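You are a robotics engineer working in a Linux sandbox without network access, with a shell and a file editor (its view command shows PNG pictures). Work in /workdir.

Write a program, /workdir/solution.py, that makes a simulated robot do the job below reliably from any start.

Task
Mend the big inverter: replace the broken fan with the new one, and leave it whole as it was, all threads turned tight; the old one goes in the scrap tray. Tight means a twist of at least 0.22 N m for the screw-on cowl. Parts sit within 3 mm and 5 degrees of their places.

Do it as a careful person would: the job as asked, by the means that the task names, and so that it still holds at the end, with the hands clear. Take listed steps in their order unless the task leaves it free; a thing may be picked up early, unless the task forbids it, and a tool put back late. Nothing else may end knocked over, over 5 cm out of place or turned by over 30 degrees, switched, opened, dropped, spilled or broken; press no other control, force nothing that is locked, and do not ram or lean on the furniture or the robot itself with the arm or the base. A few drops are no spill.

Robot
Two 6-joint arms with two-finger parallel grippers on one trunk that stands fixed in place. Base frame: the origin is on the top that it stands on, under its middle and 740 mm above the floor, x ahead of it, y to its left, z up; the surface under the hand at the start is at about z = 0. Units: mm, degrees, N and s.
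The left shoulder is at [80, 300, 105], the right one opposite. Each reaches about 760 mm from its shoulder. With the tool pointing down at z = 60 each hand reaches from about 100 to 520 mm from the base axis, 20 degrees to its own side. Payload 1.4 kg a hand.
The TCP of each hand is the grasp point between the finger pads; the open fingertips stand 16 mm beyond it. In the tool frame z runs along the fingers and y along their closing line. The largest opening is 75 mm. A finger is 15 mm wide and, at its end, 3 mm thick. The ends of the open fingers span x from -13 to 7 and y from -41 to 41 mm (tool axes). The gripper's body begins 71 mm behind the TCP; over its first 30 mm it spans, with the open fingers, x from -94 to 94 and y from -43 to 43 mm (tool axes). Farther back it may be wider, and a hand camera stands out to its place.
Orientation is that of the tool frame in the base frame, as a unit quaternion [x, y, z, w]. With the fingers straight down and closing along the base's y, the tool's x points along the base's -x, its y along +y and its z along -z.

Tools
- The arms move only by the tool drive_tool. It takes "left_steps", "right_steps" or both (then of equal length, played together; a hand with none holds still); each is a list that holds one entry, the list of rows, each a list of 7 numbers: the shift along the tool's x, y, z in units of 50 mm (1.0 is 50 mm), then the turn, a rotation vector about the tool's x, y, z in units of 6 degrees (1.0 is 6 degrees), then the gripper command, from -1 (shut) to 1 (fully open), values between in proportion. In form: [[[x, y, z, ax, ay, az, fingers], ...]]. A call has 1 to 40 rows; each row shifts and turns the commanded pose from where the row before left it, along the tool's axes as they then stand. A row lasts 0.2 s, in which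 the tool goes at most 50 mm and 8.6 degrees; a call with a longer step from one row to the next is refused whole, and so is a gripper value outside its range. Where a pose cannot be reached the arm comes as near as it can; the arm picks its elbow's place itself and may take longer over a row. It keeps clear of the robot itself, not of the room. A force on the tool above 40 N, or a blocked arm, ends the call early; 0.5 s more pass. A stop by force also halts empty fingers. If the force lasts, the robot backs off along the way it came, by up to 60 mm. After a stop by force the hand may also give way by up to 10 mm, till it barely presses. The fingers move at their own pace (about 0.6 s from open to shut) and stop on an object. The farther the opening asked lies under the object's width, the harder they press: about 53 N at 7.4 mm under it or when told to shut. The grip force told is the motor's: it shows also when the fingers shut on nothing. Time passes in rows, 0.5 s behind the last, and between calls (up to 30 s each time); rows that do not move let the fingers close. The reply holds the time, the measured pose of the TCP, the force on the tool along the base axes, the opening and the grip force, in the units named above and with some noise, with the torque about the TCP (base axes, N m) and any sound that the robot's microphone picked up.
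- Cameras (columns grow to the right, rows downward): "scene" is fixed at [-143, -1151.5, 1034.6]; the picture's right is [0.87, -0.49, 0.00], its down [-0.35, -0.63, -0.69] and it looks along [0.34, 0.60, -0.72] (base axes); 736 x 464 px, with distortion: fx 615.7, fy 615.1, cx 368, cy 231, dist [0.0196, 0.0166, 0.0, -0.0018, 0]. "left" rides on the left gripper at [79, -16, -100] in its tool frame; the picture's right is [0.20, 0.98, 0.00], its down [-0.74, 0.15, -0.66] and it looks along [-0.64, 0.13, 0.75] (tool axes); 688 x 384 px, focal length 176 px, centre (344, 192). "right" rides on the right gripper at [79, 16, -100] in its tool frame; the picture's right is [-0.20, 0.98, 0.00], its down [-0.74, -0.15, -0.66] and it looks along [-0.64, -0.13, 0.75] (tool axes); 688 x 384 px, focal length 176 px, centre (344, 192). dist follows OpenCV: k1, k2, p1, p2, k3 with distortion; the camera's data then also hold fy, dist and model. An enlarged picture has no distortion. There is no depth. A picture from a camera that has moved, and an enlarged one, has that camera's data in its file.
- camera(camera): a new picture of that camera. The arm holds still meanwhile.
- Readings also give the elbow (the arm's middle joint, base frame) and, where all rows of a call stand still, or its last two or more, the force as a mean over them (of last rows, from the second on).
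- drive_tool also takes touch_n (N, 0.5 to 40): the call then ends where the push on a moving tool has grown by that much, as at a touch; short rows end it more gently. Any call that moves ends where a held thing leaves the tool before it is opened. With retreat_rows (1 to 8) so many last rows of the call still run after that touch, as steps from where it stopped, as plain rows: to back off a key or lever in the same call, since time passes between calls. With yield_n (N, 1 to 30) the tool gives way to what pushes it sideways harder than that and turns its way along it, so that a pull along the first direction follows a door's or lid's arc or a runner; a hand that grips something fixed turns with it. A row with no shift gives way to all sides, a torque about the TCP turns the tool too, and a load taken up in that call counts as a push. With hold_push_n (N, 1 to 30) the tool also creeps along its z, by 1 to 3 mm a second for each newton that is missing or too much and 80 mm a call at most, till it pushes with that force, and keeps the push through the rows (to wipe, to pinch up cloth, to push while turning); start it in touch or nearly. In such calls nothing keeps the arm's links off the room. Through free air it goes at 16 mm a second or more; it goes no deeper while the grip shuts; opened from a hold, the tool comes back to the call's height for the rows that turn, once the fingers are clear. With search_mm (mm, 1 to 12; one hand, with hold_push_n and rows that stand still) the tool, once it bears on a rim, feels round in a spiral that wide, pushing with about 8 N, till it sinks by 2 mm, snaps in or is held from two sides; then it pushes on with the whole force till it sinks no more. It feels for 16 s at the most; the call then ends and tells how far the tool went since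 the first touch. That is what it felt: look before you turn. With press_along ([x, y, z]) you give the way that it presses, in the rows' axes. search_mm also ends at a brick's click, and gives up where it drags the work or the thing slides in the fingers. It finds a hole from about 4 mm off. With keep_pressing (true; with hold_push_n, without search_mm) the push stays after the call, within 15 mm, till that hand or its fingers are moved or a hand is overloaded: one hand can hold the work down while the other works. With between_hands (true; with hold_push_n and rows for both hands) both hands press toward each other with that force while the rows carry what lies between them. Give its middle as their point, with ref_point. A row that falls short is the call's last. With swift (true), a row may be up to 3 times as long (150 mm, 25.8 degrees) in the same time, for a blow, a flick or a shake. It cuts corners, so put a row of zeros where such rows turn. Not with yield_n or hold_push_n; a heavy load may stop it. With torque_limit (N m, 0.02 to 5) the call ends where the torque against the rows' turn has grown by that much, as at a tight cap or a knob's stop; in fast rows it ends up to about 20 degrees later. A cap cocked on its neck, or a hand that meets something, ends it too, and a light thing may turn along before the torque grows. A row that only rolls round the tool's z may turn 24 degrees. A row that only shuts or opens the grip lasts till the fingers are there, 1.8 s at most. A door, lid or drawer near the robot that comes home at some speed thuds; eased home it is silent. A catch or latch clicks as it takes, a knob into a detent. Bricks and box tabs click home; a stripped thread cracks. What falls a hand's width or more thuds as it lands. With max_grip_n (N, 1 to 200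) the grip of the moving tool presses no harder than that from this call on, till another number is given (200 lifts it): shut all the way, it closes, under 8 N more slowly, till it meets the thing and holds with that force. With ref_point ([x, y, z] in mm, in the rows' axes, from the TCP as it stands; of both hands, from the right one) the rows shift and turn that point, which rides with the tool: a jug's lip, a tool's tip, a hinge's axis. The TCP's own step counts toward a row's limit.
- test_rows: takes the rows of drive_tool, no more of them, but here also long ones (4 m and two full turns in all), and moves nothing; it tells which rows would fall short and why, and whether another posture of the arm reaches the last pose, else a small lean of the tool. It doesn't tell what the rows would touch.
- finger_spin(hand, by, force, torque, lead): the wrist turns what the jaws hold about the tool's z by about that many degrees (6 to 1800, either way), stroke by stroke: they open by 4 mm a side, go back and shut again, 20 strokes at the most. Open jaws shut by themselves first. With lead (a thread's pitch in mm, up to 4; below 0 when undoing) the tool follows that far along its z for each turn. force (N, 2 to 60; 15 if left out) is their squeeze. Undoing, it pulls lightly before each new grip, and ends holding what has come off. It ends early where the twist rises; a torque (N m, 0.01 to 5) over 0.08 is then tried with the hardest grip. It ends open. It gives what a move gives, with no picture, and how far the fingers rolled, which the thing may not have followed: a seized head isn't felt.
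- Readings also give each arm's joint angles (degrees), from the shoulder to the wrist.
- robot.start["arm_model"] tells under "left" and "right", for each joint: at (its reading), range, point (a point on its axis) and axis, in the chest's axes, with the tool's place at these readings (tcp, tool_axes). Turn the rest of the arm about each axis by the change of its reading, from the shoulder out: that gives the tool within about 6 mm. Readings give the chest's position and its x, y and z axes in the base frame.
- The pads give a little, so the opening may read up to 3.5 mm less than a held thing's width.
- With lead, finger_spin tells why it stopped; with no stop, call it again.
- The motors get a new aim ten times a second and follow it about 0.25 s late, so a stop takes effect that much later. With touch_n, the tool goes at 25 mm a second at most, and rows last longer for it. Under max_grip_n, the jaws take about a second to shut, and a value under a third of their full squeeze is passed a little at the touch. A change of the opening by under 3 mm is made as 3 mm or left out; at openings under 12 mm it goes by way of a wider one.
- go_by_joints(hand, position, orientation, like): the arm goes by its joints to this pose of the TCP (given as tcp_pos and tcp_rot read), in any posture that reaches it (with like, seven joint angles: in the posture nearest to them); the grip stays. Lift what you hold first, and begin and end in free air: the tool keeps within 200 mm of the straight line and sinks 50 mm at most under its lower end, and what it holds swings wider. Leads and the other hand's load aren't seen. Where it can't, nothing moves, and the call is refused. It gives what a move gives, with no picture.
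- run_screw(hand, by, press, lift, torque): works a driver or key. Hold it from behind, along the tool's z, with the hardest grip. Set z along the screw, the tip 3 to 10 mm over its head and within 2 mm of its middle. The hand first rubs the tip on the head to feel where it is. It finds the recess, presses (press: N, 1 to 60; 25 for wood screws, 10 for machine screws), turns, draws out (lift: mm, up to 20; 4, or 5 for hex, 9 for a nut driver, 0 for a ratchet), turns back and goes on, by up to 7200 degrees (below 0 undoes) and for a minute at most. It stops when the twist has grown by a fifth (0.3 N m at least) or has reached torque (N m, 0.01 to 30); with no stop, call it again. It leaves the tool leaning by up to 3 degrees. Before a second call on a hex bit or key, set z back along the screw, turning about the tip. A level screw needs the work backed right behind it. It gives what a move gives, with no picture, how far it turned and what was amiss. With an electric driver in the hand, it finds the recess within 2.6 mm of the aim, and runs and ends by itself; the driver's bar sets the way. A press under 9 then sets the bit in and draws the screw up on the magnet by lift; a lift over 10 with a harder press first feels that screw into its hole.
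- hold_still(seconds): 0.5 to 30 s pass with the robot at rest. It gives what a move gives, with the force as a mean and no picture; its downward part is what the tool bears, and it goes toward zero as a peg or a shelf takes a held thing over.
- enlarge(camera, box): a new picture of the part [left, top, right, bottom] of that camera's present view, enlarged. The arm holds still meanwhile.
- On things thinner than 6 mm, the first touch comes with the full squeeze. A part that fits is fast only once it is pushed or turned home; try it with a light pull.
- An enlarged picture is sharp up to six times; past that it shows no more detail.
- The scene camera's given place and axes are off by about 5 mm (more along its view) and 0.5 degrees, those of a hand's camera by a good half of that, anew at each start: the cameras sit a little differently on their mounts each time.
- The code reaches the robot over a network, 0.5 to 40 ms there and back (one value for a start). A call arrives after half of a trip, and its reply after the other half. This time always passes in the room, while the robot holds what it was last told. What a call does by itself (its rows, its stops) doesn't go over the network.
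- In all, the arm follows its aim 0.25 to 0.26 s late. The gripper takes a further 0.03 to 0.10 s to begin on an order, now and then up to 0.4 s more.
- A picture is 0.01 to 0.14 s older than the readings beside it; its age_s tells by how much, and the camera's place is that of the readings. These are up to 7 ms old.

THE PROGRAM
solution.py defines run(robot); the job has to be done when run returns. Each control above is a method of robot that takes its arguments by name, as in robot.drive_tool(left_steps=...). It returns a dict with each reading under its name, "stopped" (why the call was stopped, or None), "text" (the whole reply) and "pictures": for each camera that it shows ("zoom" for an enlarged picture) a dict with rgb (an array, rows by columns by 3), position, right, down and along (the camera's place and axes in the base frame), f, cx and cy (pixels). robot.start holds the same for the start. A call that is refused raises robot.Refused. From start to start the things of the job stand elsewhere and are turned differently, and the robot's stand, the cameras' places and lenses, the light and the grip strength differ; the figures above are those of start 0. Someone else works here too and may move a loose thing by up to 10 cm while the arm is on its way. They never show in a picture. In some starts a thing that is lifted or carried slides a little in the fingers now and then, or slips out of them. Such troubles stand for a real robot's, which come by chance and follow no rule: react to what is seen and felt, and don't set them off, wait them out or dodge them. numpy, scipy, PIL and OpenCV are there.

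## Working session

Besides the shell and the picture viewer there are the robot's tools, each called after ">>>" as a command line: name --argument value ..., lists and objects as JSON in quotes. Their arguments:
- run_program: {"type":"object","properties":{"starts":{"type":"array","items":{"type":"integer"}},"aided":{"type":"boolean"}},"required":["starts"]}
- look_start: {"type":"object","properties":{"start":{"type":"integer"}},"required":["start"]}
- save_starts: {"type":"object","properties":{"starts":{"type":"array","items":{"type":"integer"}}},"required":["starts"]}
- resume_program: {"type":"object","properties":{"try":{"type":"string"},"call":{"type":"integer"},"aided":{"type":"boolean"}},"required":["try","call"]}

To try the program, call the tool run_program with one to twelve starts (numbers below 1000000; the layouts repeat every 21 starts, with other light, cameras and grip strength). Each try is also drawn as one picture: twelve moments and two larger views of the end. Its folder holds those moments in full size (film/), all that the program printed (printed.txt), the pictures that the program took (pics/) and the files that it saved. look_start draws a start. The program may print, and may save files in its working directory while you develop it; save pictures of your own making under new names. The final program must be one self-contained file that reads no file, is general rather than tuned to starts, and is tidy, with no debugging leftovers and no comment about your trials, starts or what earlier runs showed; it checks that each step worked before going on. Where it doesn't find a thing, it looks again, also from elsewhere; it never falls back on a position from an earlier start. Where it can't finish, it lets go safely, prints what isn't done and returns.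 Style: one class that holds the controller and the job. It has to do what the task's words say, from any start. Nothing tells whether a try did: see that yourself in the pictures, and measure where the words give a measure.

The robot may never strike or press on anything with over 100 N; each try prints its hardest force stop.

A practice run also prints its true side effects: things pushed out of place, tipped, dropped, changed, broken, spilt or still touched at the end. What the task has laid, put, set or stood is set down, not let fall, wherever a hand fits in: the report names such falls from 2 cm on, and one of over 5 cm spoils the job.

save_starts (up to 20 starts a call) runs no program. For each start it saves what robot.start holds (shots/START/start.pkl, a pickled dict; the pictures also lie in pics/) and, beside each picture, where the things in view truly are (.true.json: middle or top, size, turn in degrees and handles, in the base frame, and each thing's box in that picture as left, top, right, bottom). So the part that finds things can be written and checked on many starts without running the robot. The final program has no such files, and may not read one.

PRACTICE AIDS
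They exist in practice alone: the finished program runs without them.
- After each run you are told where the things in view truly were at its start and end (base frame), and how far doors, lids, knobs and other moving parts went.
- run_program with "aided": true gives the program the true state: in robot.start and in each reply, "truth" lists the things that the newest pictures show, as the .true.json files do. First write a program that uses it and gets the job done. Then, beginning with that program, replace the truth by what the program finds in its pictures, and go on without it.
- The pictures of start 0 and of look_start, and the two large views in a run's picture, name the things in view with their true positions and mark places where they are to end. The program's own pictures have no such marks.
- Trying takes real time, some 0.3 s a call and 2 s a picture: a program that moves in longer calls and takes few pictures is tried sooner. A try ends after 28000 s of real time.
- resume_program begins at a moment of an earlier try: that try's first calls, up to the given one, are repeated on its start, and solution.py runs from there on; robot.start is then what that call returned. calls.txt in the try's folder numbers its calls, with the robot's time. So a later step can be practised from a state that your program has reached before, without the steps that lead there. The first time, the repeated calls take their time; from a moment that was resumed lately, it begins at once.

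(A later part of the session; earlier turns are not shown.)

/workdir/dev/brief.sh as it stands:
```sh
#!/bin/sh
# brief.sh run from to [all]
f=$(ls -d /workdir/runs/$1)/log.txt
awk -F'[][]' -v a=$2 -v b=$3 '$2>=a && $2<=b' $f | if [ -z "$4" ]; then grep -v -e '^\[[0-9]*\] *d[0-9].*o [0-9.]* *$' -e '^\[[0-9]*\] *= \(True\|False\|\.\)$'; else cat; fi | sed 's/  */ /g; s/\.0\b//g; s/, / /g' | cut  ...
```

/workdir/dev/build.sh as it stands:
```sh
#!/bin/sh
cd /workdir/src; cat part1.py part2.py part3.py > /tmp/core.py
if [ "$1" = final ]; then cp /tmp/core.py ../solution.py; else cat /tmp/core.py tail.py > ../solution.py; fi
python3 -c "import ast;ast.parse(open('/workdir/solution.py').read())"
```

```bash
cd /workdir; sed -n 420,800p src/part3.py
```

```text
                    middle = eye + (middle - eye) * (eye[2] - height - 5) / (eye[2] - middle[0, 2])
                else:
                    possible = name in ("cowl", "old fan") or self.clearance(middle, self.things(name)) > 15
                if possible and not hidden(eye, middle, covers)[0]:
                    nearness = 0 if last is None else np.exp(-length(place[:2] - last[:2, 3]) / 150)
                    places.append((contrast * (1 + 2 * nearness), place))
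        return [place for _, place in sorted(places, key=lambda entry: -entry[0])]

    def on_inverter(self, point, margin):
        lid = (self.poses["inverter"], block((-178, 88), (-78, 78), (-999, 999)))
        return self.clearance(point[None], [lid]) < margin

    def check_place(self, arm, name, place, last):
        """Tell from an enlarged picture whether a thing stands upright at a place."""
        model = MODELS[name]
        view = self.snapshot(arm, surroundings(model, frame(place), 30))
        guess = upright(*place, 0 if last is None else heading(last))
        spread = ON_BENCH if arm is None or arm.calibrated else LOOSE
        pose = self.examine(arm, view, name, guess, spread, 26, (0,) if spread is ON_BENCH else (-14, 0, 14), enough=0.66)
        if pose is not None:
            eye, middle = view.pose[:3, 3], pose[:3, 3] + model.top * Z
            if spread is ON_BENCH:
                middle = eye + (middle - eye) * (place[2] + model.top - eye[2]) / (middle[2] - eye[2])
            self.poses[name] = upright(*middle[:2], place[2], heading(pose))
        return pose is not None

    def study(self, name, place):
        """Tell from above whether a fallen thing lies at a place, and how; two views have to agree."""
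        model, sights = MODELS[name], []
        arm = min(self.arms, key=lambda arm: (not arm.calibrated, self.distance(arm, frame(place))))
        self.use(arm)
        self.poses[name] = frame(place)
        for count, swing in enumerate((0, 50, -50, 25, -25)):
            spot = upright(*middle_of(model, self.poses[name])[:2], place[2] + 2 * model.radius + 45,
                           self.bearing(arm, self.poses[name]) + swing)
            if count - len(sights) > 1 + len(sights):
                break
            if self.reaches(arm, spot @ turn(-12 * Y) @ FLIP) and self.look(arm, name, 25):
                pose = self.poses[name]
                if any(length(pose[:3, 3] - other[:3, 3]) < 9 and pose[:3, 2] @ other[:3, 2] > 0.99 for other in sights):
                    return True
                sights.append(pose)
        return False

    def lookouts(self, last):
        """The cameras to search with, one after the other; the arms are taken to new places in between."""
        arms = sorted(self.arms, key=lambda arm: (arm is not self.main, arm.side))
        if last is not None:
            yield min(arms, key=lambda arm: length(gap(self.tool(arm), last)[:3]))
        yield None
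        for arm in arms:
            bearings = -arm.side * np.array((0, 40, 75, -40, -75) if arm is self.main else (0, 40, 75))
            aim = -arm.side * 30 if last is None else self.bearing(arm, last)
            for bearing in sorted(bearings, key=lambda bearing: abs(bearing - aim)):
                self.use(arm)
                if self.reaches(arm, self.post(arm, bearing, 0 if arm is self.main else 230)):
                    yield arm
                    yield None

    def search(self, name, heights=(0,)):
        """Find a thing anew: with the cameras as they stand, then from other places."""
        last, was_fitted = self.poses.get(name), self.at_neck(name) is not None
        if name in self.fallen or not any(self.check_place(arm, name, place, last) for arm in self.lookouts(last)
                                          for place in self.likely_places(arm, name, heights, last)[:3]):
            if last is None or name == "tray" or "inverter" not in self.poses:
                raise RuntimeError(f"the {name} was not found")
            self.fallen.add(name)
            return self.search_fallen(name, last)
        if was_fitted and self.at_neck(name) is None and self.poses[name][2, 3] > 40:
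            self.find_inverter(self.poses["inverter"], 110, 30)

    def search_fallen(self, name, last):
        neck, below, studied = self.poses["inverter"][:3, 3] + 80 * Z, middle_of(MODELS[name], last) * (1, 1, 0), []
        first = neck if length((below - neck)[:2]) < 45 else below + 88 * Z * self.on_inverter(below, 0)
        for arm in self.lookouts(last):
            places = [first, *self.likely_places(arm, name, (0, 88), last)]
            places.insert(5, neck)
            for place in [place for place in places if all(length(place - other) > 30 for other in studied)][:2]:
                studied.append(place)
                if self.study(name, place):
                    return self.note_if_upright(name)
        self.poses[name] = last
        raise RuntimeError(f"the {name} was not found")

    def note_if_upright(self, name):
        """A thing that has landed level on the bench, or a cowl back on its neck, counts as fallen no longer."""
        pose = np.linalg.inv(self.poses["inverter"]) @ self.poses[name]
        on_neck = name == "cowl" and length(pose[:2, 3]) < 6 and pose[2, 3] < 96
        if lean(pose) < 4 and (pose[2, 3] < 10 or on_neck):
            self.fallen.discard(name)

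    def find_inverter(self, guess, half, swing):
        """Recognise the inverter from above a guessed place; what sits in it goes along if it has been moved."""
        arm, fitted = self.main, {name: self.at_neck(name) for name in self.poses}
        self.use(arm)
        for side in (0, 20, -20):
            self.travel(arm, self.post(arm, self.bearing(arm, guess) + side, self.distance(arm, guess) - 90))
            pose = self.examine(arm, self.snapshot(arm), "inverter", guess, AT_NECK, half, swing=swing, enough=0.75)
            if pose is not None:
                self.poses["inverter"] = pose
                self.poses.update({name: pose @ inside for name, inside in fitted.items() if inside is not None})
                return
        raise RuntimeError("the inverter was not found")

    def check_inverter(self, arm):
        """Measure the inverter from close by; failing that, make sure from above that it has not been moved."""
        if not self.look(arm, "inverter"):
            known, tool = self.poses["inverter"], self.tool(arm)
            self.find_inverter(known, 110, 30)
            if length(gap(known, self.poses["inverter"])) > 6:
                raise RuntimeError("the inverter was not where it had been")
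            self.travel(arm, tool)

    def see_fingertips(self, arm):
        """Where the fingertips appear in the tool frame, by the camera's stated mount; None against a dark ground."""
        view = self.snapshot(arm, placed(self.tool(arm), grid((-30, 18), (-54, 54), (-10, 25))))
        view.pose = arm.mount
        tips, offsets = finger_shape(arm.opening, np.sign(arm.mount[1, 3])), grid(*[around(11, 1)] * 3)
        scores = match(view, slope_fields(view, 3), np.eye(4), tips, offsets)
        pose, share, _ = fit(view, shift(*offsets[scores.argmax()]), tips, (5, 5, 5, 0.3, 0.3, 0.3), reach=1)
        return placed(pose, 10 * Z[None])[0] if share > 0.65 else None

    def calibrate(self, arm, name):
        """Learn the arm's errors by viewing a thing that stands level at a known height from several sides."""
        model, sights, tips = MODELS[name], [], None
        self.poses[name][2, 3] *= self.poses[name][2, 3] > 20
        self.use(arm)
        self.set_fingers(arm, 75)
        for x, y, z, swing, tilt in ((-25, 0, 68, 0, 20), (0, 0, 42, 50, 20), (0, 0, 42, -50, 20), (-40, 45, 50, -15, 20),
                                     (15, -30, 40, 10, 20), (0, 0, 45, 30, 28), (-20, 0, 55, -30, 15), (0, 20, 45, 60, 15)):
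            known = self.poses[name]
            spot = upright(*known[:3, 3], self.bearing(arm, known)) @ upright(x, y, model.height + z, swing)
            if not self.reaches(arm, spot @ turn(-tilt * Y) @ FLIP):
                continue
            if tips is None:
                tips = self.see_fingertips(arm)
            half = (40, 20, 14)[min(len(sights), 2)]
            view = self.snapshot(arm, surroundings(model, known, half))
            pose = self.examine(arm, view, name, known, LOOSE, half, around(half / 3, 7))
            if pose is not None:
                sights.append((view.joints, np.linalg.inv(view.pose) @ pose @ shift(0, 0, model.top)))
                misses = self.solve_errors(arm, name, sights, tips)
            if len(sights) >= 5 and tips is not None or not sights and swing:
                break
        if len(sights) < 3 or np.median(length(misses[:, :3])) > 2.5:
            arm.errors = np.zeros(15)
            self.search(name, (known[2, 3],))
            raise RuntimeError(f"the {name} was not seen well enough to calibrate the {arm.name} arm")
        arm.calibrated = True

    def solve_errors(self, arm, name, sights, tips):
        model, known = MODELS[name], self.poses[name]
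        joints, seen = (np.array(part) for part in zip(*sights))
        first = backward(arm.build, arm.first)
        noise = np.repeat((0.5, 0.25) if name == "cowl" else (0.8, 0.8), 3)

        def misses(values):
            mark = upright(*values[15:17], known[2, 3] + model.top, values[17])
            poses = self.true_tool(arm, joints, values) @ nudged(arm.mount, values[9:15]) @ seen
            steps = np.array([gap(mark, pose @ turn(model.likeness * round(
                wrapped(values[17] - heading(pose)) / model.likeness) * Z)) for pose in poses])
            return steps

        def residuals(values):
            scaled = (misses(values) / noise).ravel()
            drift = self.true_tool(arm, first, values)[0, :3, 3] - arm.first[:3, 3]
            parts = [scaled / (1 + scaled ** 2 / 6) ** 0.25, drift / 6, values[:6] / (0.7, 0.7, 0.7, 4, 4, 4),
                     values[9:12] / 5, values[12:15] / 0.3]
            if tips is not None:
                moved = nudged(arm.mount, values[9:15]) @ np.linalg.inv(arm.mount)
                parts.append((placed(moved, tips[None])[0] - 10 * Z) / 0.5)
            return np.concatenate(parts)

        latest = self.true_tool(arm, joints[-1], arm.errors)[0] @ nudged(arm.mount, arm.errors[9:]) @ seen[-1]
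        values = least_squares(residuals, np.r_[arm.errors, latest[:2, 3], heading(latest)]).x
        arm.errors = values[:15]
        self.poses[name] = upright(*values[15:17], known[2, 3], values[17])
        return misses(values)

    def find_fallen(self, arm):
        name, arm.load = arm.load, None
        self.poses[name] = frame(middle_of(MODELS[name], self.tool(arm) @ arm.held) * (1, 1, 0))
        self.fallen.add(name)
        self.set_fingers(arm, 75)
        self.rise(arm, max(190 - self.tool(arm)[2, 3], 15))
        self.search(name)
        raise RuntimeError(f"the {name} slipped out of the hand")

    def check_load(self, arm):
        """Measure how the thing sits in the hand."""
        model = MODELS[arm.load]
        view = self.snapshot(arm, surroundings(model, self.tool(arm) @ arm.held, 8))
        view.pose = nudged(arm.mount, arm.errors[9:])
        guesses = [shift(0, 0, 10) @ turn(angle * Y) @ shift(0, 0, -10) @ arm.held for angle in around(20, 4)]
        fingers = [(np.eye(4), finger, 1.5) for finger in finger_solids(arm.opening)]
        pose = recognise(view, model, guesses, grid(around(12, 1.5), [0], around(18, 1.5)), IN_HAND, fingers, 0.68)
        arm.measured = pose is not None
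        if arm.measured:
            arm.held = pose

    # Choosing grips and places

    def strain(self, arm, name, tools, margin):
        """A cost for each tool pose: infinite where it is barred, too low, or it or its lift is near a joint's end."""
        costs = np.full(tools.shape[:-2], np.inf)
        usable = (tools[..., 2, :3] @ HAND.T).min(-1) + tools[..., 2, 3] > 2 * margin - 2
        for barred in arm.barred:
            usable &= abs((tools - barred) / (0.14, 0.14, 0.14, 30)).max((-1, -2)) > 1
        if usable.any():
            rise = 10 if name in self.fallen else MODELS[name].rise
            joints, lifted = (self.joints_for(arm, shift(0, 0, z) @ tools[usable]) for z in (0, rise))
            leeway = np.minimum(self.leeway(arm, joints), self.leeway(arm, lifted))
            effort = 0.1 * abs(joints[:, 5]) + 0.3 * abs(joints[:, 4] - 90) + 2 * np.maximum(10 - leeway, 0)
            costs[usable] = np.where(leeway > margin, effort, np.inf)
        return costs

    def crowding(self, pose, grip, obstacles, margin):
        """A cost for how near the hand comes to anything on its way to a grip on a thing at a pose."""
        rooms = []
        for points in (HAND, finger_points(min(grip.width + 17, 75))):
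            points = placed(pose, np.vstack([placed(grip.pose, points) + step * grip.away for step in (0, HOVER)]))
            rooms.append(min(self.clearance(points, obstacles), points[:, 2].min()))
        return 3 * max(6 - rooms[1], 0) if rooms[0] > margin and rooms[1] > 0 else np.inf

    def choose(self, arm, name, goals, margin, source, grips, accept=None):
        """The best of the grips on a thing at source (None: in the hand) and the index of a goal for it, or None."""
        obstacles = self.furniture(arm) + self.things(name)
        tools, costs = np.array([grip.pose for grip in grips]), np.array([grip.cost for grip in grips], float)
        if source is not None:
            costs += self.strain(arm, name, source @ tools, margin)
            for index in np.flatnonzero(np.isfinite(costs)):
                costs[index] += self.crowding(source, grips[index], obstacles, margin)
        usable, refused = np.flatnonzero(np.isfinite(costs)), set()
        if len(usable) == 0 or not goals:
            return None
        poses = stacked(goals)
        costs = costs[usable] + self.strain(arm, name, poses @ tools[usable], margin) + np.c_[[cost for _, cost in goals]]
        for flat in np.argsort(costs, axis=None)[:3000]:
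            goal, index = np.unravel_index(flat, costs.shape)
            if np.isinf(costs[goal, index]):
                break
            if goal not in refused and self.crowding(poses[goal, 0], grips[usable[index]], obstacles, margin) < np.inf:
                if accept is None or accept(poses[goal, 0]):
                    return grips[usable[index]], goal
                refused.add(goal)
        return None

    def free_spots(self, name, step=25):
        """Places on the bench, each with its cost, where a thing has room around it."""
        neck, radius = self.poses["inverter"][:3, 3], 1.25 * MODELS[name].radius
        spots = grid(np.arange(130, 481, step), neck[1] + around(450, step), [2])
        others = [pose[:3, 3] for other, pose in self.poses.items() if other not in (name, "inverter")]
        spare = self.clearance(spots[:, None], self.furniture(self.main) + self.things(name)) - radius
        spare = np.minimum(spare, np.min([length(spots[:, :2] - p[:2]) for p in others + self.avoided], axis=0) - 75 - radius / 2)
        away = length(spots[:, :2] - neck[:2])
        costs = 0.08 * away + 0.5 * np.maximum(45 - spare, 0)
        usable = (spare > 8) & (self.main.side * (spots[:, 1] - neck[1]) < 280)
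        return [(upright(*spot[:2], 0, yaw), cost) for spot, cost in zip(spots[usable], costs[usable])
                for yaw in range(0, 360, 30)]

    def slanted_spots(self, name, attitudes, penalty):
        """Places for a thing that is tipped by an angle toward one of its sides; best with its high side to the arm."""
        model, spots, places = MODELS[name], self.free_spots(name, 50), []
        corners = np.vstack([part.corners for part in model.solids])
        for angle, side in attitudes:
            attitude = turn(angle * Y) @ turn(side * Z) @ shift(0, 0, -model.top / 2)
            attitude[2, 3] -= placed(attitude, corners)[:, 2].min()
            for spot, cost in spots:
                outward = (spot[:3, 3] - self.main.build.base)[:2]
                awkward = 0.2 * abs(length(outward) - 360) + 25 * np.sign(angle - 89) * spot[:2, 0] @ outward / length(outward)
                places.append((spot @ attitude, cost + awkward + penalty + angle))
        return places

    def tipping_spots(self, name):
        """Where a thing that is held by its rim can be set on its far edge, to sink upright as the hand draws off."""
        return self.slanted_spots(name, grid((22, 35), MODELS[name].form.sides), 100)

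    def resting_spots(self, name):
        return self.slanted_spots(name, MODELS[name].form.rests, 200)

    def plan(self, name, goals):
        """The arm and grip that take a thing to one of the goals, or else to a spot on the bench on the way."""
        source, usual, fallen = self.poses[name], usual_grips(MODELS[name]), name in self.fallen
        grips = all_grips(MODELS[name]) if fallen else usual
        arms = sorted((arm for arm in self.arms if arm.calibrated or not fallen), key=lambda arm: self.distance(arm, source))
        finishers = [self.main] + [arm for arm in arms if arm is not self.main and name == "old fan"]
        spots = [(pose, cost + 0.04 * length(gap(source, pose)[:3])) for pose, cost in self.free_spots(name, 25 + 25 * fallen)]
        ways = [(finishers, goals, usual, None),
                (arms, spots, grips, lambda spot: any(self.choose(arm, name, goals, 9, spot, usual) for arm in finishers))]
        if fallen:
            tipping, resting = self.tipping_spots(name), self.resting_spots(name)
            ways += [(arms, tipping, grips, None),
                     (arms, resting, grips, lambda spot: self.choose(self.main, name, tipping, 9, spot, grips)),
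                     (arms, spots + resting, grips, None)]
        for margin in (7, 3):
            for hands, places, choices, accept in ways:
                for arm in hands:
                    choice = self.choose(arm, name, places, margin, source, choices, accept)
                    if choice:
                        return arm, choice[0], None if places is goals else places[choice[1]][0]
        raise RuntimeError(f"no grip on the {name} is within reach")

    # Taking and placing

    def clasp(self, arm, name, grip):
        """Shut the fingers on a thing and check its width."""
        self.set_fingers(arm, 0)
        if abs(arm.opening - grip.width) > 3:
            self.set_fingers(arm, grip.width + 24)
            raise RuntimeError(f"the fingers missed the {name}")
        meant, found = np.linalg.inv(grip.pose), np.linalg.inv(self.tool(arm)) @ self.poses[name]
        arm.grip, arm.held = grip, nudged(meant, gap(meant, found) * (1, 0, 1, 0, 1, 0))

    def let_go(self, arm, height):
        """Open the fingers and draw them off the load."""
        name, arm.load = arm.load, None
        self.poses[name] = self.tool(arm) @ arm.held
        (self.fallen.add if lean(self.poses[name]) > 30 else self.fallen.discard)(name)
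        self.set_fingers(arm, arm.opening + 16)
        self.rise(arm, height, up=self.poses[name][:3, :3] @ arm.grip.away)

    def fetch(self, name, goals):
        """Pick a thing up with a grip that suits its goals; gives the spot on the way, if one is needed."""
        for _ in range(25):
            known = self.poses[name]
            arm, grip, stop = self.plan(name, goals())
            self.use(arm)
            if not arm.calibrated:
                self.calibrate(arm, name)
                continue
            self.set_fingers(arm, grip.width + 17)
            if not self.approach(arm, known @ grip.pose, HOVER * known[:3, :3] @ grip.away):
                continue
            if not self.look(arm, name, 22):
                self.search(name, (0, 88) if name != "old fan" else (0, 55, 88))
            elif length(gap(known, self.poses[name])[:3]) < 15 and length(gap(known, self.poses[name])[3:]) < 10:
                break
        else:
            raise RuntimeError(f"the {name} was not where it had been seen")
        target, up = self.poses[name] @ grip.pose, self.poses[name][:3, :3] @ grip.away
        self.settle(arm, shift(*28 * up) @ target, 2.5, 2)
        if self.lower(arm, target, touch=9, step=6, up=up) > 5:
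            self.rise(arm, 25, up=up)
            arm.barred.append(target)
            raise RuntimeError(f"the fingers were stopped short of the {name}")
        self.settle(arm, target, 1.5, 3)
        self.clasp(arm, name, grip)
        arm.load = name
        self.rise(arm, 12, 3)
        self.rise(arm, MODELS[name].rise - 8)
        self.check_load(arm)
        return stop

    def carry(self, arm, goals, height):
        """Take the load to a height above the best of the goals; gives that goal's index, or None if none suits."""
        grip = Record(**{**vars(arm.grip), "pose": np.linalg.inv(arm.held)})
        for _ in range(25):
            choice = self.choose(arm, arm.load, goals, 2, None, [grip])
            if choice is None:
                break
            if self.approach(arm, goals[choice[1]][0] @ grip.pose, height * Z):
                self.check_load(arm)
                return choice[1]
        return None

    def deliver(self, arm, goals, height):
        index = self.carry(arm, goals, height)
        if index is None:
            self.set_down(arm)
            raise RuntimeError("the grip did not suit the goal")
        return index

    def put(self, arm, place):
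        """Lower the load till it stands, let go, and see that it is there."""
        name = arm.load
        target = place @ np.linalg.inv(arm.held)
        self.settle(arm, shift(0, 0, self.tool(arm)[2, 3] - target[2, 3]) @ target, 3, 3)
        if self.lower(arm, target, 20, step=6) > (15 if arm.measured else 25):
            self.avoided.append(place[:3, 3])
            self.rise(arm, 30)
            self.check_load(arm)
```

```bash
cd /workdir; sed -n 800,1101p src/part3.py; cat src/tail.py; cat src/inject.py
```

```text
            self.check_load(arm)
            raise RuntimeError(f"something is in the way of the {name}")
        self.let_go(arm, 45)
        self.poses[name] = place
        if lean(place) < 45:
            self.fallen.discard(name)
            self.poses[name] = upright(*middle_of(MODELS[name], place)[:2], 0, heading(place))
        if not self.look(arm, name, 18):
            self.search(name)

    def set_down(self, arm, stop=None):
        """Set the load down on the bench: at the planned stop, else upright anywhere, else as the grip allows."""
        name = arm.load
        spots = [(stop, -99)] * (stop is not None) + self.free_spots(name)
        spots += self.tipping_spots(name) + self.resting_spots(name) if name in self.fallen else []
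        index = self.carry(arm, spots, LOOSE_HEIGHT + 8)
        if index is None:
            raise RuntimeError(f"no room to set the {name} down")
        self.put(arm, spots[index][0])

    def holder(self, name):
        return next((arm for arm in self.arms if arm.load == name), None)

    def take(self, name, goals):
        """Get a thing into a hand that can bring it to its goals, by way of the bench if need be."""
        for _ in range(6):
            stop = None if self.holder(name) else self.fetch(name, goals)
            if stop is None:
                return self.holder(name)
            self.set_down(self.holder(name), stop)
        raise RuntimeError(f"the {name} could not be brought within reach")

    def set_aside(self, name):
        """See to it that a thing stands upright on the bench."""
        for _ in range(6):
            if not self.holder(name) and name not in self.fallen and self.poses[name][2, 3] < 10:
                return
            stop = None if self.holder(name) else self.fetch(name, lambda: self.free_spots(name))
            self.set_down(self.holder(name), stop)
        raise RuntimeError(f"the {name} could not be set aside")

    def at_neck(self, name):
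        """A thing's pose in the inverter's frame, if it sits over the neck."""
        if name not in self.poses or "inverter" not in self.poses or self.holder(name) or name in self.fallen:
            return None
        pose = np.linalg.inv(self.poses["inverter"]) @ self.poses[name]
        return pose if length(pose[:2, 3]) < 15 and pose[2, 3] > 40 else None

    def seats(self, name, yaws):
        return [(self.poses["inverter"] @ upright(0, 0, MODELS[name].rest, yaw), cost) for yaw, cost in yaws]

    def insert(self, name, yaws):
        """Bring a thing over the neck, line it up by sight and lower it to where it comes to rest."""
        model = MODELS[name]
        arm = self.take(name, lambda: self.seats(name, yaws))
        yaw = yaws[self.deliver(arm, self.seats(name, yaws), model.seat + model.rise - model.rest + 2)]

        def target():
            return self.seats(name, [yaw])[0][0] @ np.linalg.inv(arm.held)

        for attempt in range(7):
            self.check_inverter(arm)
            aside = upright(0, 0, 0, 72 * attempt)[:3, 0] * (1.1 if attempt > 1 else 0)
            above = model.entry - model.rest
            self.settle(arm, shift(*aside[:2], above + 18) @ target(), 1.5, 3)
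            if self.lower(arm, shift(*aside) @ target(), 5) < 3.5:
                return arm
            self.glide(arm, shift(0, 0, above + 18) @ target(), 4)
            self.check_load(arm)
        self.set_down(arm)
        raise RuntimeError(f"the {name} did not go in")

    # The cowl's thread

    def grip_cowl(self, way):
        """Grip the cowl's bar, by its sides or its ends, at the start of a stroke; way 1 undoes, -1 tightens."""
        arm, model = self.main, MODELS["cowl"]
        known = self.poses["cowl"]
        swing = way * (heading(known) - self.bearing(arm, known))
        yaw = way * ((swing + 55) % 90 - 55 - swing)
        grip = handle_grip(model, 90 * round(yaw / 90), STROKE_TILT)
        target = shift(0, 0, 2) @ known @ grip.pose
        self.set_fingers(arm, 75)
        if length(gap(self.tool(arm), target)[:3]) < 15:
            self.glide(arm, shift(0, 0, target[2, 3] + 1 - self.tool(arm)[2, 3]) @ self.tool(arm), 3)
            self.drive(arm, np.linspace(backward(arm.build, arm.command)[0], self.joints_for(arm, target)[0], 14)[1:])
            self.settle(arm, target, 2.5, 2)
        else:
            self.travel(arm, shift(0, 0, 30) @ target)
        if not self.look(arm, "cowl") or length(gap(known, self.poses["cowl"])[3:]) > 20:
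            self.rise(arm, 40)
            self.search("cowl", (88,))
            raise RuntimeError("the cowl was not where it had been")
        target = self.poses["cowl"] @ grip.pose
        if self.tool(arm)[2, 3] > target[2, 3] + 10:
            self.lower(arm, target, touch=9, step=6)
        self.settle(arm, target, 1.2, 3)
        self.clasp(arm, "cowl", grip)

    def twist(self, angle, step=6.0, **options):
        """Turn the gripped cowl along its thread; gives the reply."""
        arm = self.main
        before, start = self.tool(arm) @ arm.held, self.true_tool(arm, backward(arm.build, arm.command) - arm.lag, arm.errors)[0]
        axis = frame(self.poses["cowl"][:3, 3])
        angles = np.linspace(0, angle, int(abs(angle) / step) + 2)[1:]
        tools = np.array([axis @ upright(0, 0, PITCH * a / 360, a) @ np.linalg.inv(axis) @ start for a in angles])
        reply = self.drive(arm, self.joints_for(arm, tools), **options)
        done = wrapped(heading(self.tool(arm) @ arm.held) - heading(before))
        self.turned += done
        self.poses["cowl"] = axis @ upright(0, 0, PITCH * done / 360, heading(self.tool(arm) @ arm.held))
        return reply

    def stroke_left(self, way):
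        """The angle from the hand's present turn to the end of a stroke."""
        return wrapped(self.bearing(self.main, self.poses["cowl"]) + way * 46 - heading(self.tool(self.main) @ FLIP))

    def unscrew(self):
        """Undo the cowl by quarter turns until a light pull lifts it."""
        arm = self.main
        for _ in range(20):
            self.grip_cowl(1)
            self.twist(self.stroke_left(1))
            if self.turned > FREE_TURN:
                tool = self.tool(arm)
                if not self.glide(arm, shift(0, 0, 14) @ tool, 2, touch_n=9)["stopped"] and self.tool(arm)[2, 3] > tool[2, 3] + 7:
                    arm.load = "cowl"
                    self.rise(arm, 28)
                    self.check_load(arm)
                    return
                self.settle(arm, tool, 1.5, 1)
            self.set_fingers(arm, 75)
        raise RuntimeError("the cowl did not come off")

    def screw_on(self):
        """Do the cowl up by quarter turns, pressing lightly, till the twist rises, and then tighten it."""
        arm, idle = self.main, []
        for _ in range(18):
            if arm.fingers > -1:
                self.grip_cowl(-1)
            down = (self.tool(arm)[:3, :3].T @ -Z).tolist()
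            if not idle:
                self.press(arm, 6)
            reply = self.twist(self.stroke_left(-1), 5, torque_limit=0.3, hold_push_n=5, press_along=down)
            idle.append(arm.torque)
            self.press(arm, 1, 4)
            if (reply["stopped"] or idle[-1] > np.median(idle) + 0.25) and self.tighten(min(np.median(idle), 0.3)):
                self.set_fingers(arm, 75)
                self.rise(arm, 30)
                return True
            self.set_fingers(arm, 75)
        return False

    def tighten(self, idle):
        """Turn on in small steps till the twist is well over that of free turning; False if the cowl goes along."""
        for _ in range(12):
            self.twist(-2, rests=3)
            if self.main.torque > idle + TWIST:
                return True
        return False

    # The job

    def survey(self):
        for arm in self.arms:
            if arm.reading[2, 3] < 200:
                self.rise(arm, 215 - arm.reading[2, 3], 15)
        for arm in self.arms:
            self.park(arm)
        self.search("cowl", (MODELS["cowl"].seat,))
        cowl = self.poses["cowl"] = upright(*self.poses["cowl"][:2, 3], MODELS["cowl"].seat, heading(self.poses["cowl"]))
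        arm = self.main = min(self.arms, key=lambda arm: self.distance(arm, cowl))
        self.calibrate(arm, "cowl")
        self.find_inverter(upright(*self.poses["cowl"][:2, 3], 0, 0), 2, None)
        for name in ("tray", "new fan"):
            self.search(name)

    def remove_cowl(self):
        if self.at_neck("cowl") is not None:
            self.unscrew()
        self.set_aside("cowl")

    def remove_filter(self):
        if self.filter_yaw is None:
            self.filter_yaw = heading(self.inspect("filter"))
        self.set_aside("filter")

    def inspect(self, name):
        """Look at the inverter and at a thing that should sit in it; gives that thing's pose in the inverter."""
        arm, model = self.main, MODELS[name]
        seat = self.poses["inverter"] @ shift(0, 0, model.seat)
        self.poses.setdefault(name, seat)
        self.use(arm)
        for swing in (0, 40, -40):
            self.travel(arm, upright(*seat[:2, 3], max(model.seat + model.height + 38, 150), self.bearing(arm, seat) + swing)
                        @ turn(-12 * Y) @ FLIP)
            if name != "cowl":
                self.check_inverter(arm)
            if self.look(arm, name):
                return np.linalg.inv(self.poses["inverter"]) @ self.poses[name]
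        raise RuntimeError(f"the {name} was not seen in the inverter")

    def tray_places(self):
        return [(self.poses["tray"] @ upright(x, y, 4, yaw), np.hypot(x, y) + 0.2 * abs(wrapped(yaw, 90)))
                for x, y, yaw in grid((-7, 0, 7), (-7, 0, 7), range(0, 360, 15))]

    def scrap_old_fan(self):
        if "old fan" not in self.poses:
            self.inspect("old fan")
        if self.holder("old fan") or not self.in_tray():
            arm = self.take("old fan", self.tray_places)
            for _ in range(3):
                known, index = self.poses["tray"], self.deliver(arm, self.tray_places(), 45)
                if not self.look(arm, "tray", 20):
                    self.search("tray")
                elif length(gap(known, self.poses["tray"])[:3]) < 15:
                    self.put(arm, self.tray_places()[index][0])
                    break
        if self.holder("old fan") or not self.in_tray():
            raise RuntimeError("the old fan is not in the tray")

    def in_tray(self):
        middle = middle_of(MODELS["old fan"], np.linalg.inv(self.poses["tray"]) @ self.poses["old fan"])
        return (abs(middle) < (50, 40, 38)).all()

    def seated(self, name):
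        pose = self.inspect(name)
        return length(pose[:2, 3]) < 5 and abs(pose[2, 3] - MODELS[name].seat) < 3 and lean(pose) < 3

    def fit_new_fan(self):
        self.snapped = False
        arm = self.insert("new fan", [(0, 0), (180, 0)])
        for force in (12, 18, 24, 30):
            if not self.snapped:
                self.glide(arm, shift(0, 0, -14) @ self.tool(arm), 1.5, touch_n=force)
        if not self.snapped:
            self.rise(arm, 50)
            raise RuntimeError("the new fan did not snap in")
        self.let_go(arm, 40)

    def fit_filter(self):
        arm = self.insert("filter", [(self.filter_yaw + yaw, 30 * (yaw != 0)) for yaw in range(0, 360, 60)])
        self.let_go(arm, 30)
        if not self.seated("filter"):
            raise RuntimeError("the filter does not sit in its place")

    def fit_cowl(self):
        if self.at_neck("cowl") is None:
            arm = self.insert("cowl", [(yaw, 0) for yaw in range(0, 360, 15)])
            self.poses["cowl"], arm.load = self.tool(arm) @ arm.held, None
            self.fallen.discard("cowl")
        if not (self.screw_on() and self.seated("cowl")):
            self.turned = FREE_TURN
            self.unscrew()
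            raise RuntimeError("the cowl did not run down its thread")

    def attempt(self, step, tries=6):
        for left in range(tries)[::-1]:
            try:
                return step()
            except RuntimeError as setback:
                print(f"Setback: {setback}.")
                for arm in self.arms:
                    if arm.load is None and arm.fingers == -1:
                        self.set_fingers(arm, arm.opening + 16)
                if not left:
                    raise

    def unload(self, arm):
        """Set the load down in a free place; failing that, lower it where it is till it bears on something."""
        try:
            self.attempt(lambda: arm.load and self.set_down(arm), 3)
        except RuntimeError:
            if arm.load:
                self.lower(arm, shift(0, 0, 20 - self.tool(arm)[2, 3]) @ self.tool(arm), step=6)
                self.let_go(arm, 45)

    def withdraw(self):
        """Set down whatever is held and take the hands clear."""
        for arm in self.arms:
            try:
                if arm.load:
                    self.unload(arm)
                self.attempt(lambda: self.park(arm), 2)
            except RuntimeError as setback:
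                print(f"The {arm.name} hand stays where it is: {setback}.")

    def run(self):
        steps = [("find the parts", self.survey), ("take the cowl off", self.remove_cowl),
                 ("take the filter out", self.remove_filter), ("scrap the old fan", self.scrap_old_fan),
                 ("fit the new fan", self.fit_new_fan), ("put the filter back", self.fit_filter),
                 ("screw the cowl on tight", self.fit_cowl)]
        try:
            while steps:
                self.attempt(steps[0][1])
                print(f"Done: {steps.pop(0)[0]}.")
        except Exception as trouble:
            print(f"Not done ({trouble}): " + ", ".join(title for title, _ in steps) + ".")
        self.withdraw()


def run(robot):
    Mender(robot).run()


# ---- development logging (not part of the final program)
import pickle, builtins, time, traceback
np.set_printoptions(precision=1, suppress=True, linewidth=200)
_LOG = open('log.txt', 'w', buffering=1); _S = Record(n=0, depth=0, v=0, truth={}, me=None, t0=time.time(), fits=[])
def _log(*a): builtins.print(f'[{_S.n}]' + ' ' * _S.depth, *a, file=_LOG)
def print(*a):
    _log('PRINT', *a)
    if a[0].startswith('Not done'): _log(traceback.format_exc()[-900:])
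    if not a[0].startswith('Done'): builtins.print(*a); _log('  TRUTH', [(n, t['centre'][:2], t['foot_top_z'][0], t['yaw'], t['tilt']) for n, t in _S.truth.items() if 'foot_top_z' in t and n != 'leaflet'])
def _fmt(x):
    if isinstance(x, np.ndarray) and x.shape == (4, 4):
        f = x if x[2, 2] > 0 else x @ FLIP
        return f'<{x[0,3]:.1f} {x[1,3]:.1f} {x[2,3]:.1f} y{heading(f):.1f} l{lean(f):.1f}>'
    if isinstance(x, Record): return getattr(x, 'name', None) or (f'grip(w{x.width} c{x.cost:.0f} phi{180 - lean(x.pose):.0f})' if hasattr(x, 'width') else 'R')
    if isinstance(x, np.ndarray) and x.shape == (3,): return str(x)
    if isinstance(x, float): return f'{x:.2f}'
    if isinstance(x, (tuple, list)) and len(x) < 7: return '(' + ' '.join(map(_fmt, x)) + ')'
    if isinstance(x, (str, int, bool, np.bool_)) or x is None: return str(x)
    return '.'
def _trace(name):
    f = getattr(Mender, name)
    def g(self, *a, **k):
        _S.me = self; _log(name, *map(_fmt, a)); _S.depth += 1
        try: r = f(self, *a, **k)
        finally: _S.depth -= 1
        if r is not None: _log(' =', _fmt(r))
        return r
    setattr(Mender, name, g)
for _n in 'travel approach lower look check_place study search calibrate check_load plan clasp fetch put set_down insert grip_cowl twist tighten inspect find_inverter find_fallen'.split(): _trace(_n)
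_call = Mender.call
def _c(self, control, **k):
    if time.time() - _S.t0 > 1700: _log('PRINT Not done: dev time limit'); raise SystemExit
    r = _call(self, control, **k); _S.n += 1
    for t in r.get('truth', []): _S.truth[t['name']] = t
    if control == 'test_rows' and 'fall short' in r['text']: _log('   test', r['text'][:260].replace('\n', ' '))
    if control == 'drive_tool':
        arm = self.arms[0 if 'left_steps' in k else 1]; h = arm.name
        extra = [l for l in r['text'].split('\n') if not l.startswith(('left', 'right', 'chest', 'time', 'truth', 'stopped in')) or 'short' in l or 'reach' in l]
        _log(f"   d{len(k[h + '_steps'][0])}", _fmt(self.tool(arm)), 'e', gap(arm.command, arm.reading), 'F', r[h + '_force'], 'Tz', arm.torque, 'o', arm.opening, 'STOP ' + r['stopped'][11:17] + r['stopped'][30:70] if r['stopped'] else '', extra or '')
    return r
Mender.call = _c
_fit = fit
def fit(view, pose, edges, spread, bodies=(), reach=3.0):
    r = _fit(view, pose, edges, spread, bodies, reach); _S.fits.append(r); return r
_rec = recognise
def recognise(view, model, guesses, offsets, spread, bodies=(), *k):
    name = next(n for n, m in MODELS.items() if m.edges is model.edges); _S.v += 1; _S.fits = []
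    r = _rec(view, model, guesses, offsets, spread, bodies, *k); p, share, count = max(_S.fits[1::2], key=lambda f: f[1] * f[2] / (f[2] + 6))
    if r is not None and spread is not IN_HAND: p = along_bar(view, p, model, bodies)
    T = _S.me.tool(_S.me.holder(name)) if spread is IN_HAND else np.eye(4)
    tn = {'cowl': 'screw-on cowl', 'filter': 'dust filter', 'old fan': 'broken fan', 'tray': 'scrap tray', 'inverter': 'big inverter'}.get(name, name); t = _S.truth.get(tn)
    _log(f'   v{_S.v}', name, 'OK' if r is not None else 'FAIL', _fmt(T @ p), f'{share:.2f} {count}', ('slid', gap(_S.me.holder(name).held, p)) if spread is IN_HAND else '', 'truth', t and (t['centre'][:2], t['foot_top_z'][0], t['yaw'], t['tilt']))
    v = Record(**{**vars(view), 'rgb': cv2.imencode('.jpg', view.rgb.astype(np.uint8), [cv2.IMWRITE_JPEG_QUALITY, 97])[1]})
    pickle.dump((name, v, guesses, offsets, spread, bodies, r, p, t and {**t, 'T': T}), open(f'v{_S.v}.pkl', 'wb'))
    return r
_tum = recognise_tumbled
def recognise_tumbled(view, model, guess, bodies):
    name = next(n for n, m in MODELS.items() if m is model); _S.v += 1; r = _tum(view, model, guess, bodies); _S.fits = []
    tn = {'cowl': 'screw-on cowl', 'filter': 'dust filter', 'old fan': 'broken fan'}.get(name, name); t = _S.truth.get(tn)
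    _log(f'   t{_S.v}', name, 'FAIL' if r is None else f'OK {r[:3, 3] + r[:3, 2] * model.height / 2} lean {lean(r):.0f} axis {r[:3, 2]}', 'truth', t and (t['centre'], t['tilt']))
    v = Record(**{**vars(view), 'rgb': cv2.imencode('.jpg', view.rgb.astype(np.uint8), [cv2.IMWRITE_JPEG_QUALITY, 97])[1]})
    pickle.dump((name, v, guess, None, None, bodies, r, guess if r is None else r, t), open(f'v{_S.v}.pkl', 'wb'))
    return r
_solve = Mender.solve_errors
def _s(self, arm, name, sights, tips):
    r = _solve(self, arm, name, sights, tips); _log('   errors', arm.errors, 'tips', tips, 'rms', np.sqrt((r ** 2).mean(0)).round(2).tolist(), _fmt(self.poses[name])); return r
Mender.solve_errors = _s
_attempt = Mender.attempt
def _a(self, step, tries=6):
    pickle.dump({k: v for k, v in vars(self).items() if k != 'robot'}, open(f'state{_S.n}.pkl', 'wb')); _log('STEP', step.__name__, f'real {time.time() - _S.t0:.0f}s')
    return _attempt(self, step, 4)
Mender.attempt = _a


# ---- development: drop parts on purpose to exercise the recovery
_carry = Mender.carry
def _k(m, arm, goals, height):
    name = arm.load
    if not hasattr(_S, 'rng'):
        _S.rng = np.random.default_rng(int(abs(np.sum(m.robot.start['pictures']['scene']['position'])) * 100))
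        _S.todo = {n: _S.rng.choice(['edge', 'tilted'], p=[0.65, 0.35]) for n in _S.rng.choice(['cowl', 'filter', 'old fan', 'new fan'], 4, replace=False)}
    kind, rng = _S.todo.pop(name, None), _S.rng
    for _ in range(30 * (kind is not None)):
        if kind == 'edge':
            off = upright(0, 0, 0, rng.uniform(0, 360)) @ shift(rng.uniform(0, 1) ** 1.5 * 100, 0, 0); now = m.tool(arm)
            p = m.poses['inverter'][:3, 3] + off[:3, 3] + Z * (rng.uniform(108, 120) + 16 * (name == 'cowl')); tool = frame(p, (now @ arm.held)[:3, :3]) @ np.linalg.inv(arm.held)
            tool = upright(*p[:2], 0, wrapped(m.bearing(arm, tool) - heading(tool @ FLIP) + rng.uniform(-40, 40))) @ shift(*-p[:2], 0) @ tool
            if not m.reaches(arm, tool): continue
        else:
            spots = sorted(m.free_spots(name), key=lambda s: s[1]); s = spots[rng.integers(len(spots) // 3)][0]
            if not 260 < m.distance(arm, s) < 420: continue
            over = upright(*s[:2, 3], 130, m.bearing(arm, s))
            tool = over @ turn(-rng.uniform(75, 112) * Y) @ turn(rng.uniform(-60, 60) * Z) @ FLIP
            if m.leeway(arm, m.joints_for(arm, tool))[0] < 3 or m.clearance(placed(tool, HAND), m.things(name) + m.furniture(arm)) < 15 or placed(tool, HAND)[:, 2].min() < 15 or not m.reaches(arm, tool): continue
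        _log('INJECT', name, kind); builtins.print('inject', name, kind); arm.load = None; m.set_fingers(arm, 75); m.stay(arm, 5); arm.load = name
        m.find_fallen(arm)
    return _carry(m, arm, goals, height)
Mender.carry = _k
Mender.fit_cowl = Mender.fit_filter = lambda m: None
```

```bash
cd /workdir; cp -r src src_v4; dev/build.sh final; wc -l solution.py; tail -3 solution.py
```

```text
1654 solution.py

def run(robot):
    Mender(robot).run()
```

>>> run_program --starts '[71,72,73,74,75,76]'

```text
start 71: the program ran to its end; ended at 581 s after 474 calls; force stops 0; side effects: none; picture: runs/030_start71/film.png
truly, at the start (base frame, mm): big inverter middle [243.0, -153.0, 49.0], turned -78.0 degrees; new fan middle [460.0, 61.0, 21.0], turned -74.0 degrees; screw-on cowl middle [252.0, -197.0, 118.0], turned -77.0 degrees; mend scrap top [435.0, -467.0, 4.0], turned -127.0 degrees; scrap tray middle [435.0, -467.0, 15.0], turned -127.0 degrees; leaflet middle [658.0, -163.0, 203.0], turned -92.0 degrees
truly, at the end (base frame, mm): big inverter middle [243.0, -153.0, 49.0], turned -77.0 degrees; new fan middle [253.0, -197.0, 76.0], turned -77.0 degrees; screw-on cowl middle [253.0, -197.0, 118.0], turned -63.0 degrees; broken fan middle [435.0, -465.0, 25.0], turned -127.0 degrees; mend scrap top [435.0, -467.0, 4.0], turned -127.0 degrees; scrap tray middle [435.0, -467.0, 15.0], turned -127.0 degrees; leaflet middle [658.0, -163.0, 203.0], turned -92.0 degrees
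Done: find the parts.
Done: take the cowl off.
Done: take the filter out.
Done: scrap the old fan.
Done: fit the new fan.
Done: put the filter back.
Done: screw the cowl on tight.

start 72: the program ran to its end; ended at 628 s after 506 calls; force stops 0; side effects: none; picture: runs/030_start72/film.png
truly, at the start (base frame, mm): big inverter middle [344.0, -149.0, 49.0], turned -96.0 degrees; new fan middle [99.0, 9.0, 21.0], turned 87.0 degrees; screw-on cowl middle [339.0, -194.0, 118.0], turned -96.0 degrees; mend scrap top [297.0, -566.0, 4.0], turned -53.0 degrees; leaflet middle [645.0, -235.0, 203.0], turned -93.0 degrees; scrap tray middle [297.0, -566.0, 15.0], turned -53.0 degrees
truly, at the end (base frame, mm): big inverter middle [344.0, -149.0, 49.0], turned -96.0 degrees; screw-on cowl middle [339.0, -194.0, 118.0], turned -66.0 degrees; broken fan middle [294.0, -566.0, 25.0], turned 126.0 degrees; mend scrap top [297.0, -566.0, 4.0], turned -53.0 degrees; scrap tray middle [297.0, -566.0, 15.0], turned -53.0 degrees; leaflet middle [645.0, -235.0, 203.0], turned -93.0 degrees
Done: find the parts.
Done: take the cowl off.
Done: take the filter out.
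Done: scrap the old fan.
Done: fit the new fan.
Done: put the filter back.
Done: screw the cowl on tight.

start 73: the program ran to its end; ended at 578 s after 466 calls; force stops 0; side effects: none; picture: runs/030_start73/film.png
truly, at the start (base frame, mm): big inverter middle [277.0, -156.0, 49.0], turned -162.0 degrees; new fan middle [299.0, 188.0, 21.0], turned -85.0 degrees; screw-on cowl middle [234.0, -170.0, 118.0], turned -162.0 degrees; mend scrap top [422.0, -478.0, 4.0], turned -72.0 degrees; scrap tray middle [422.0, -478.0, 15.0], turned -72.0 degrees; leaflet middle [646.0, -137.0, 203.0], turned -89.0 degrees
truly, at the end (base frame, mm): big inverter middle [277.0, -156.0, 49.0], turned -162.0 degrees; new fan middle [234.0, -170.0, 76.0], turned -162.0 degrees; screw-on cowl middle [234.0, -170.0, 118.0], turned -147.0 degrees; broken fan middle [424.0, -481.0, 25.0], turned 109.0 degrees; mend scrap top [422.0, -478.0, 4.0], turned -72.0 degrees; scrap tray middle [422.0, -478.0, 15.0], turned -72.0 degrees; leaflet middle [646.0, -137.0, 203.0], turned -89.0 degrees
Done: find the parts.
Done: take the cowl off.
Done: take the filter out.
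Done: scrap the old fan.
Done: fit the new fan.
Done: put the filter back.
Done: screw the cowl on tight.

start 74: the program ran to its end; ended at 1102 s after 623 calls; force stops 4, the hardest at 47 N; side effects: mend fan old was dropped, not set down; picture: runs/030_start74/film.png
truly, at the start (base frame, mm): big inverter middle [402.0, 321.0, 49.0], turned -89.0 degrees; new fan middle [190.0, 200.0, 21.0], turned 48.0 degrees; screw-on cowl middle [403.0, 276.0, 118.0], turned -89.0 degrees; mend scrap top [414.0, -150.0, 4.0], turned -72.0 degrees; scrap tray middle [414.0, -150.0, 15.0], turned -72.0 degrees
truly, at the end (base frame, mm): big inverter middle [402.0, 321.0, 49.0], turned -89.0 degrees; dust filter middle [230.0, 374.0, 17.0], turned -60.0 degrees; new fan middle [190.0, 200.0, 21.0], turned 48.0 degrees; screw-on cowl middle [383.0, 75.0, 32.0], turned -119.0 degrees; broken fan middle [364.0, 482.0, 30.0], turned 166.0 degrees; mend scrap top [414.0, -150.0, 4.0], turned -72.0 degrees; scrap tray middle [414.0, -150.0, 15.0], turned -72.0 degrees; leaflet middle [650.0, 179.0, 203.0], turned -89.0 degrees
Done: find the parts.
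Done: take the cowl off.
Done: take the filter out.
Setback: the grip did not suit the goal.
Setback: the old fan slipped out of the hand.
Setback: the left arm met something.
Setback: the left arm met something.
Setback: the left arm met something.
Setback: the left arm met something.
Not done (the left arm met something): scrap the old fan, fit the new fan, put the filter back, screw the cowl on tight.

start 75: the program ran to its end; ended at 601 s after 484 calls; force stops 0; side effects: none; picture: runs/030_start75/film.png
truly, at the start (base frame, mm): big inverter middle [359.0, -201.0, 49.0], turned -92.0 degrees; new fan middle [121.0, -170.0, 21.0], turned 103.0 degrees; screw-on cowl middle [358.0, -246.0, 118.0], turned -85.0 degrees; mend scrap top [296.0, -593.0, 4.0], turned -76.0 degrees; scrap tray middle [296.0, -593.0, 15.0], turned -76.0 degrees
truly, at the end (base frame, mm): big inverter middle [359.0, -201.0, 49.0], turned -92.0 degrees; screw-on cowl middle [358.0, -246.0, 118.0], turned -77.0 degrees; broken fan middle [296.0, -594.0, 25.0], turned 103.0 degrees; mend scrap top [296.0, -593.0, 4.0], turned -76.0 degrees; scrap tray middle [296.0, -593.0, 15.0], turned -76.0 degrees; leaflet middle [654.0, -362.0, 203.0], turned -90.0 degrees
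Done: find the parts.
Done: take the cowl off.
Done: take the filter out.
Done: scrap the old fan.
Done: fit the new fan.
Done: put the filter back.
Done: screw the cowl on tight.

start 76: the program ran to its end; ended at 639 s after 502 calls; force stops 0; side effects: none; picture: runs/030_start76/film.png
truly, at the start (base frame, mm): big inverter middle [280.0, -311.0, 49.0], turned -124.0 degrees; new fan middle [309.0, -71.0, 21.0], turned -132.0 degrees; screw-on cowl middle [255.0, -348.0, 118.0], turned -124.0 degrees; mend scrap top [227.0, -573.0, 4.0], turned -55.0 degrees; leaflet middle [649.0, -361.0, 203.0], turned -87.0 degrees; scrap tray middle [227.0, -573.0, 15.0], turned -55.0 degrees
truly, at the end (base frame, mm): big inverter middle [281.0, -311.0, 49.0], turned -124.0 degrees; screw-on cowl middle [255.0, -348.0, 118.0], turned 108.0 degrees; broken fan middle [226.0, -571.0, 25.0], turned -145.0 degrees; mend scrap top [227.0, -573.0, 4.0], turned -55.0 degrees; scrap tray middle [227.0, -573.0, 15.0], turned -55.0 degrees; leaflet middle [649.0, -361.0, 203.0], turned -87.0 degrees
Done: find the parts.
Done: take the cowl off.
Done: take the filter out.
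Done: scrap the old fan.
Done: fit the new fan.
Done: put the filter back.
Done: screw the cowl on tight.
```

View /workdir/runs/030_start74/film.png

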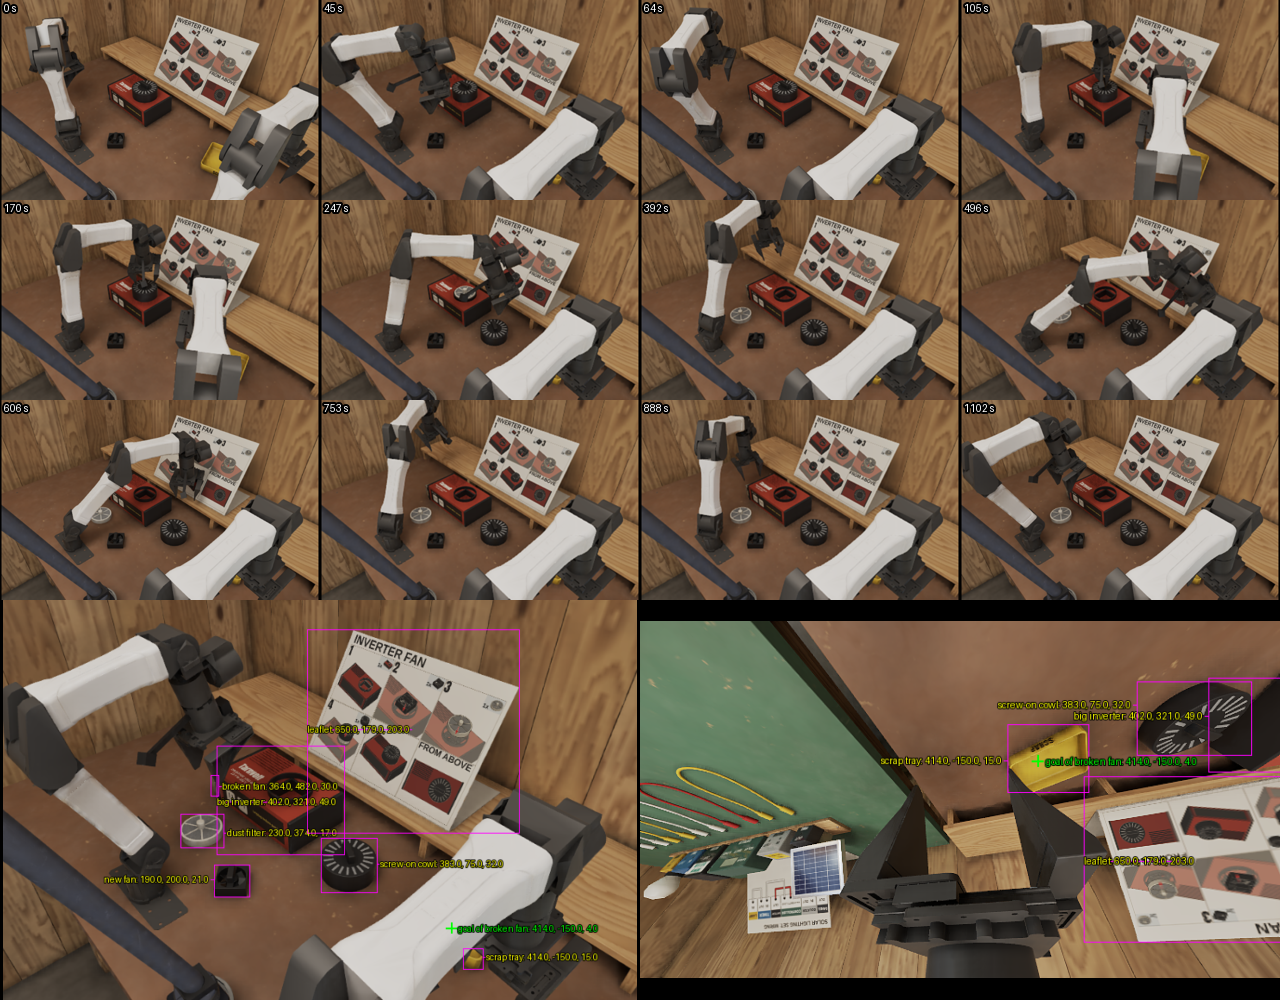

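```bash
cd /workdir; ls runs/030_start74 | head; ls runs/030_start74/pics | wc -l; sed -n 1,3p runs/030_start74/calls.txt | cut -c1-300; grep -n -i "stop\|left the" runs/030_start74/calls.txt | cut -c1-200 | head -30
```

```text
calls.txt
film
film.png
pics
printed.txt
solution.py
312
1 1.8 s drive_tool
2 3.5 s drive_tool
3 6.3 s drive_tool
```

```bash
cd /workdir; dev/build.sh; cat dev/b2.sh; cat dev/sum.sh
```

```text
#!/bin/sh
/workdir/dev/brief.sh $1 $2 $3 | grep -v -e '\] lower' -e 'check_load' -e '\] = [-0-9.]*$' -e 'STOP row' -e '\] look' -e '\] plan' -e '\] fetch' -e set_down -e '\] = <' -e TRUTH -e '\] travel' | sed "s/('slid' array//" | cut -c1-${4:-150}
#!/bin/sh
# one line per start of a run: setbacks with call numbers
for d in /workdir/runs/$1_start*; do echo "$(basename $d): $(grep -E 'PRINT (Setback|Not|The)' $d/log.txt | sed -E 's/ +PRINT (Setback: )?(the )?/ /' | tr '\n' ' ' | cut -c1-400)"; done
```

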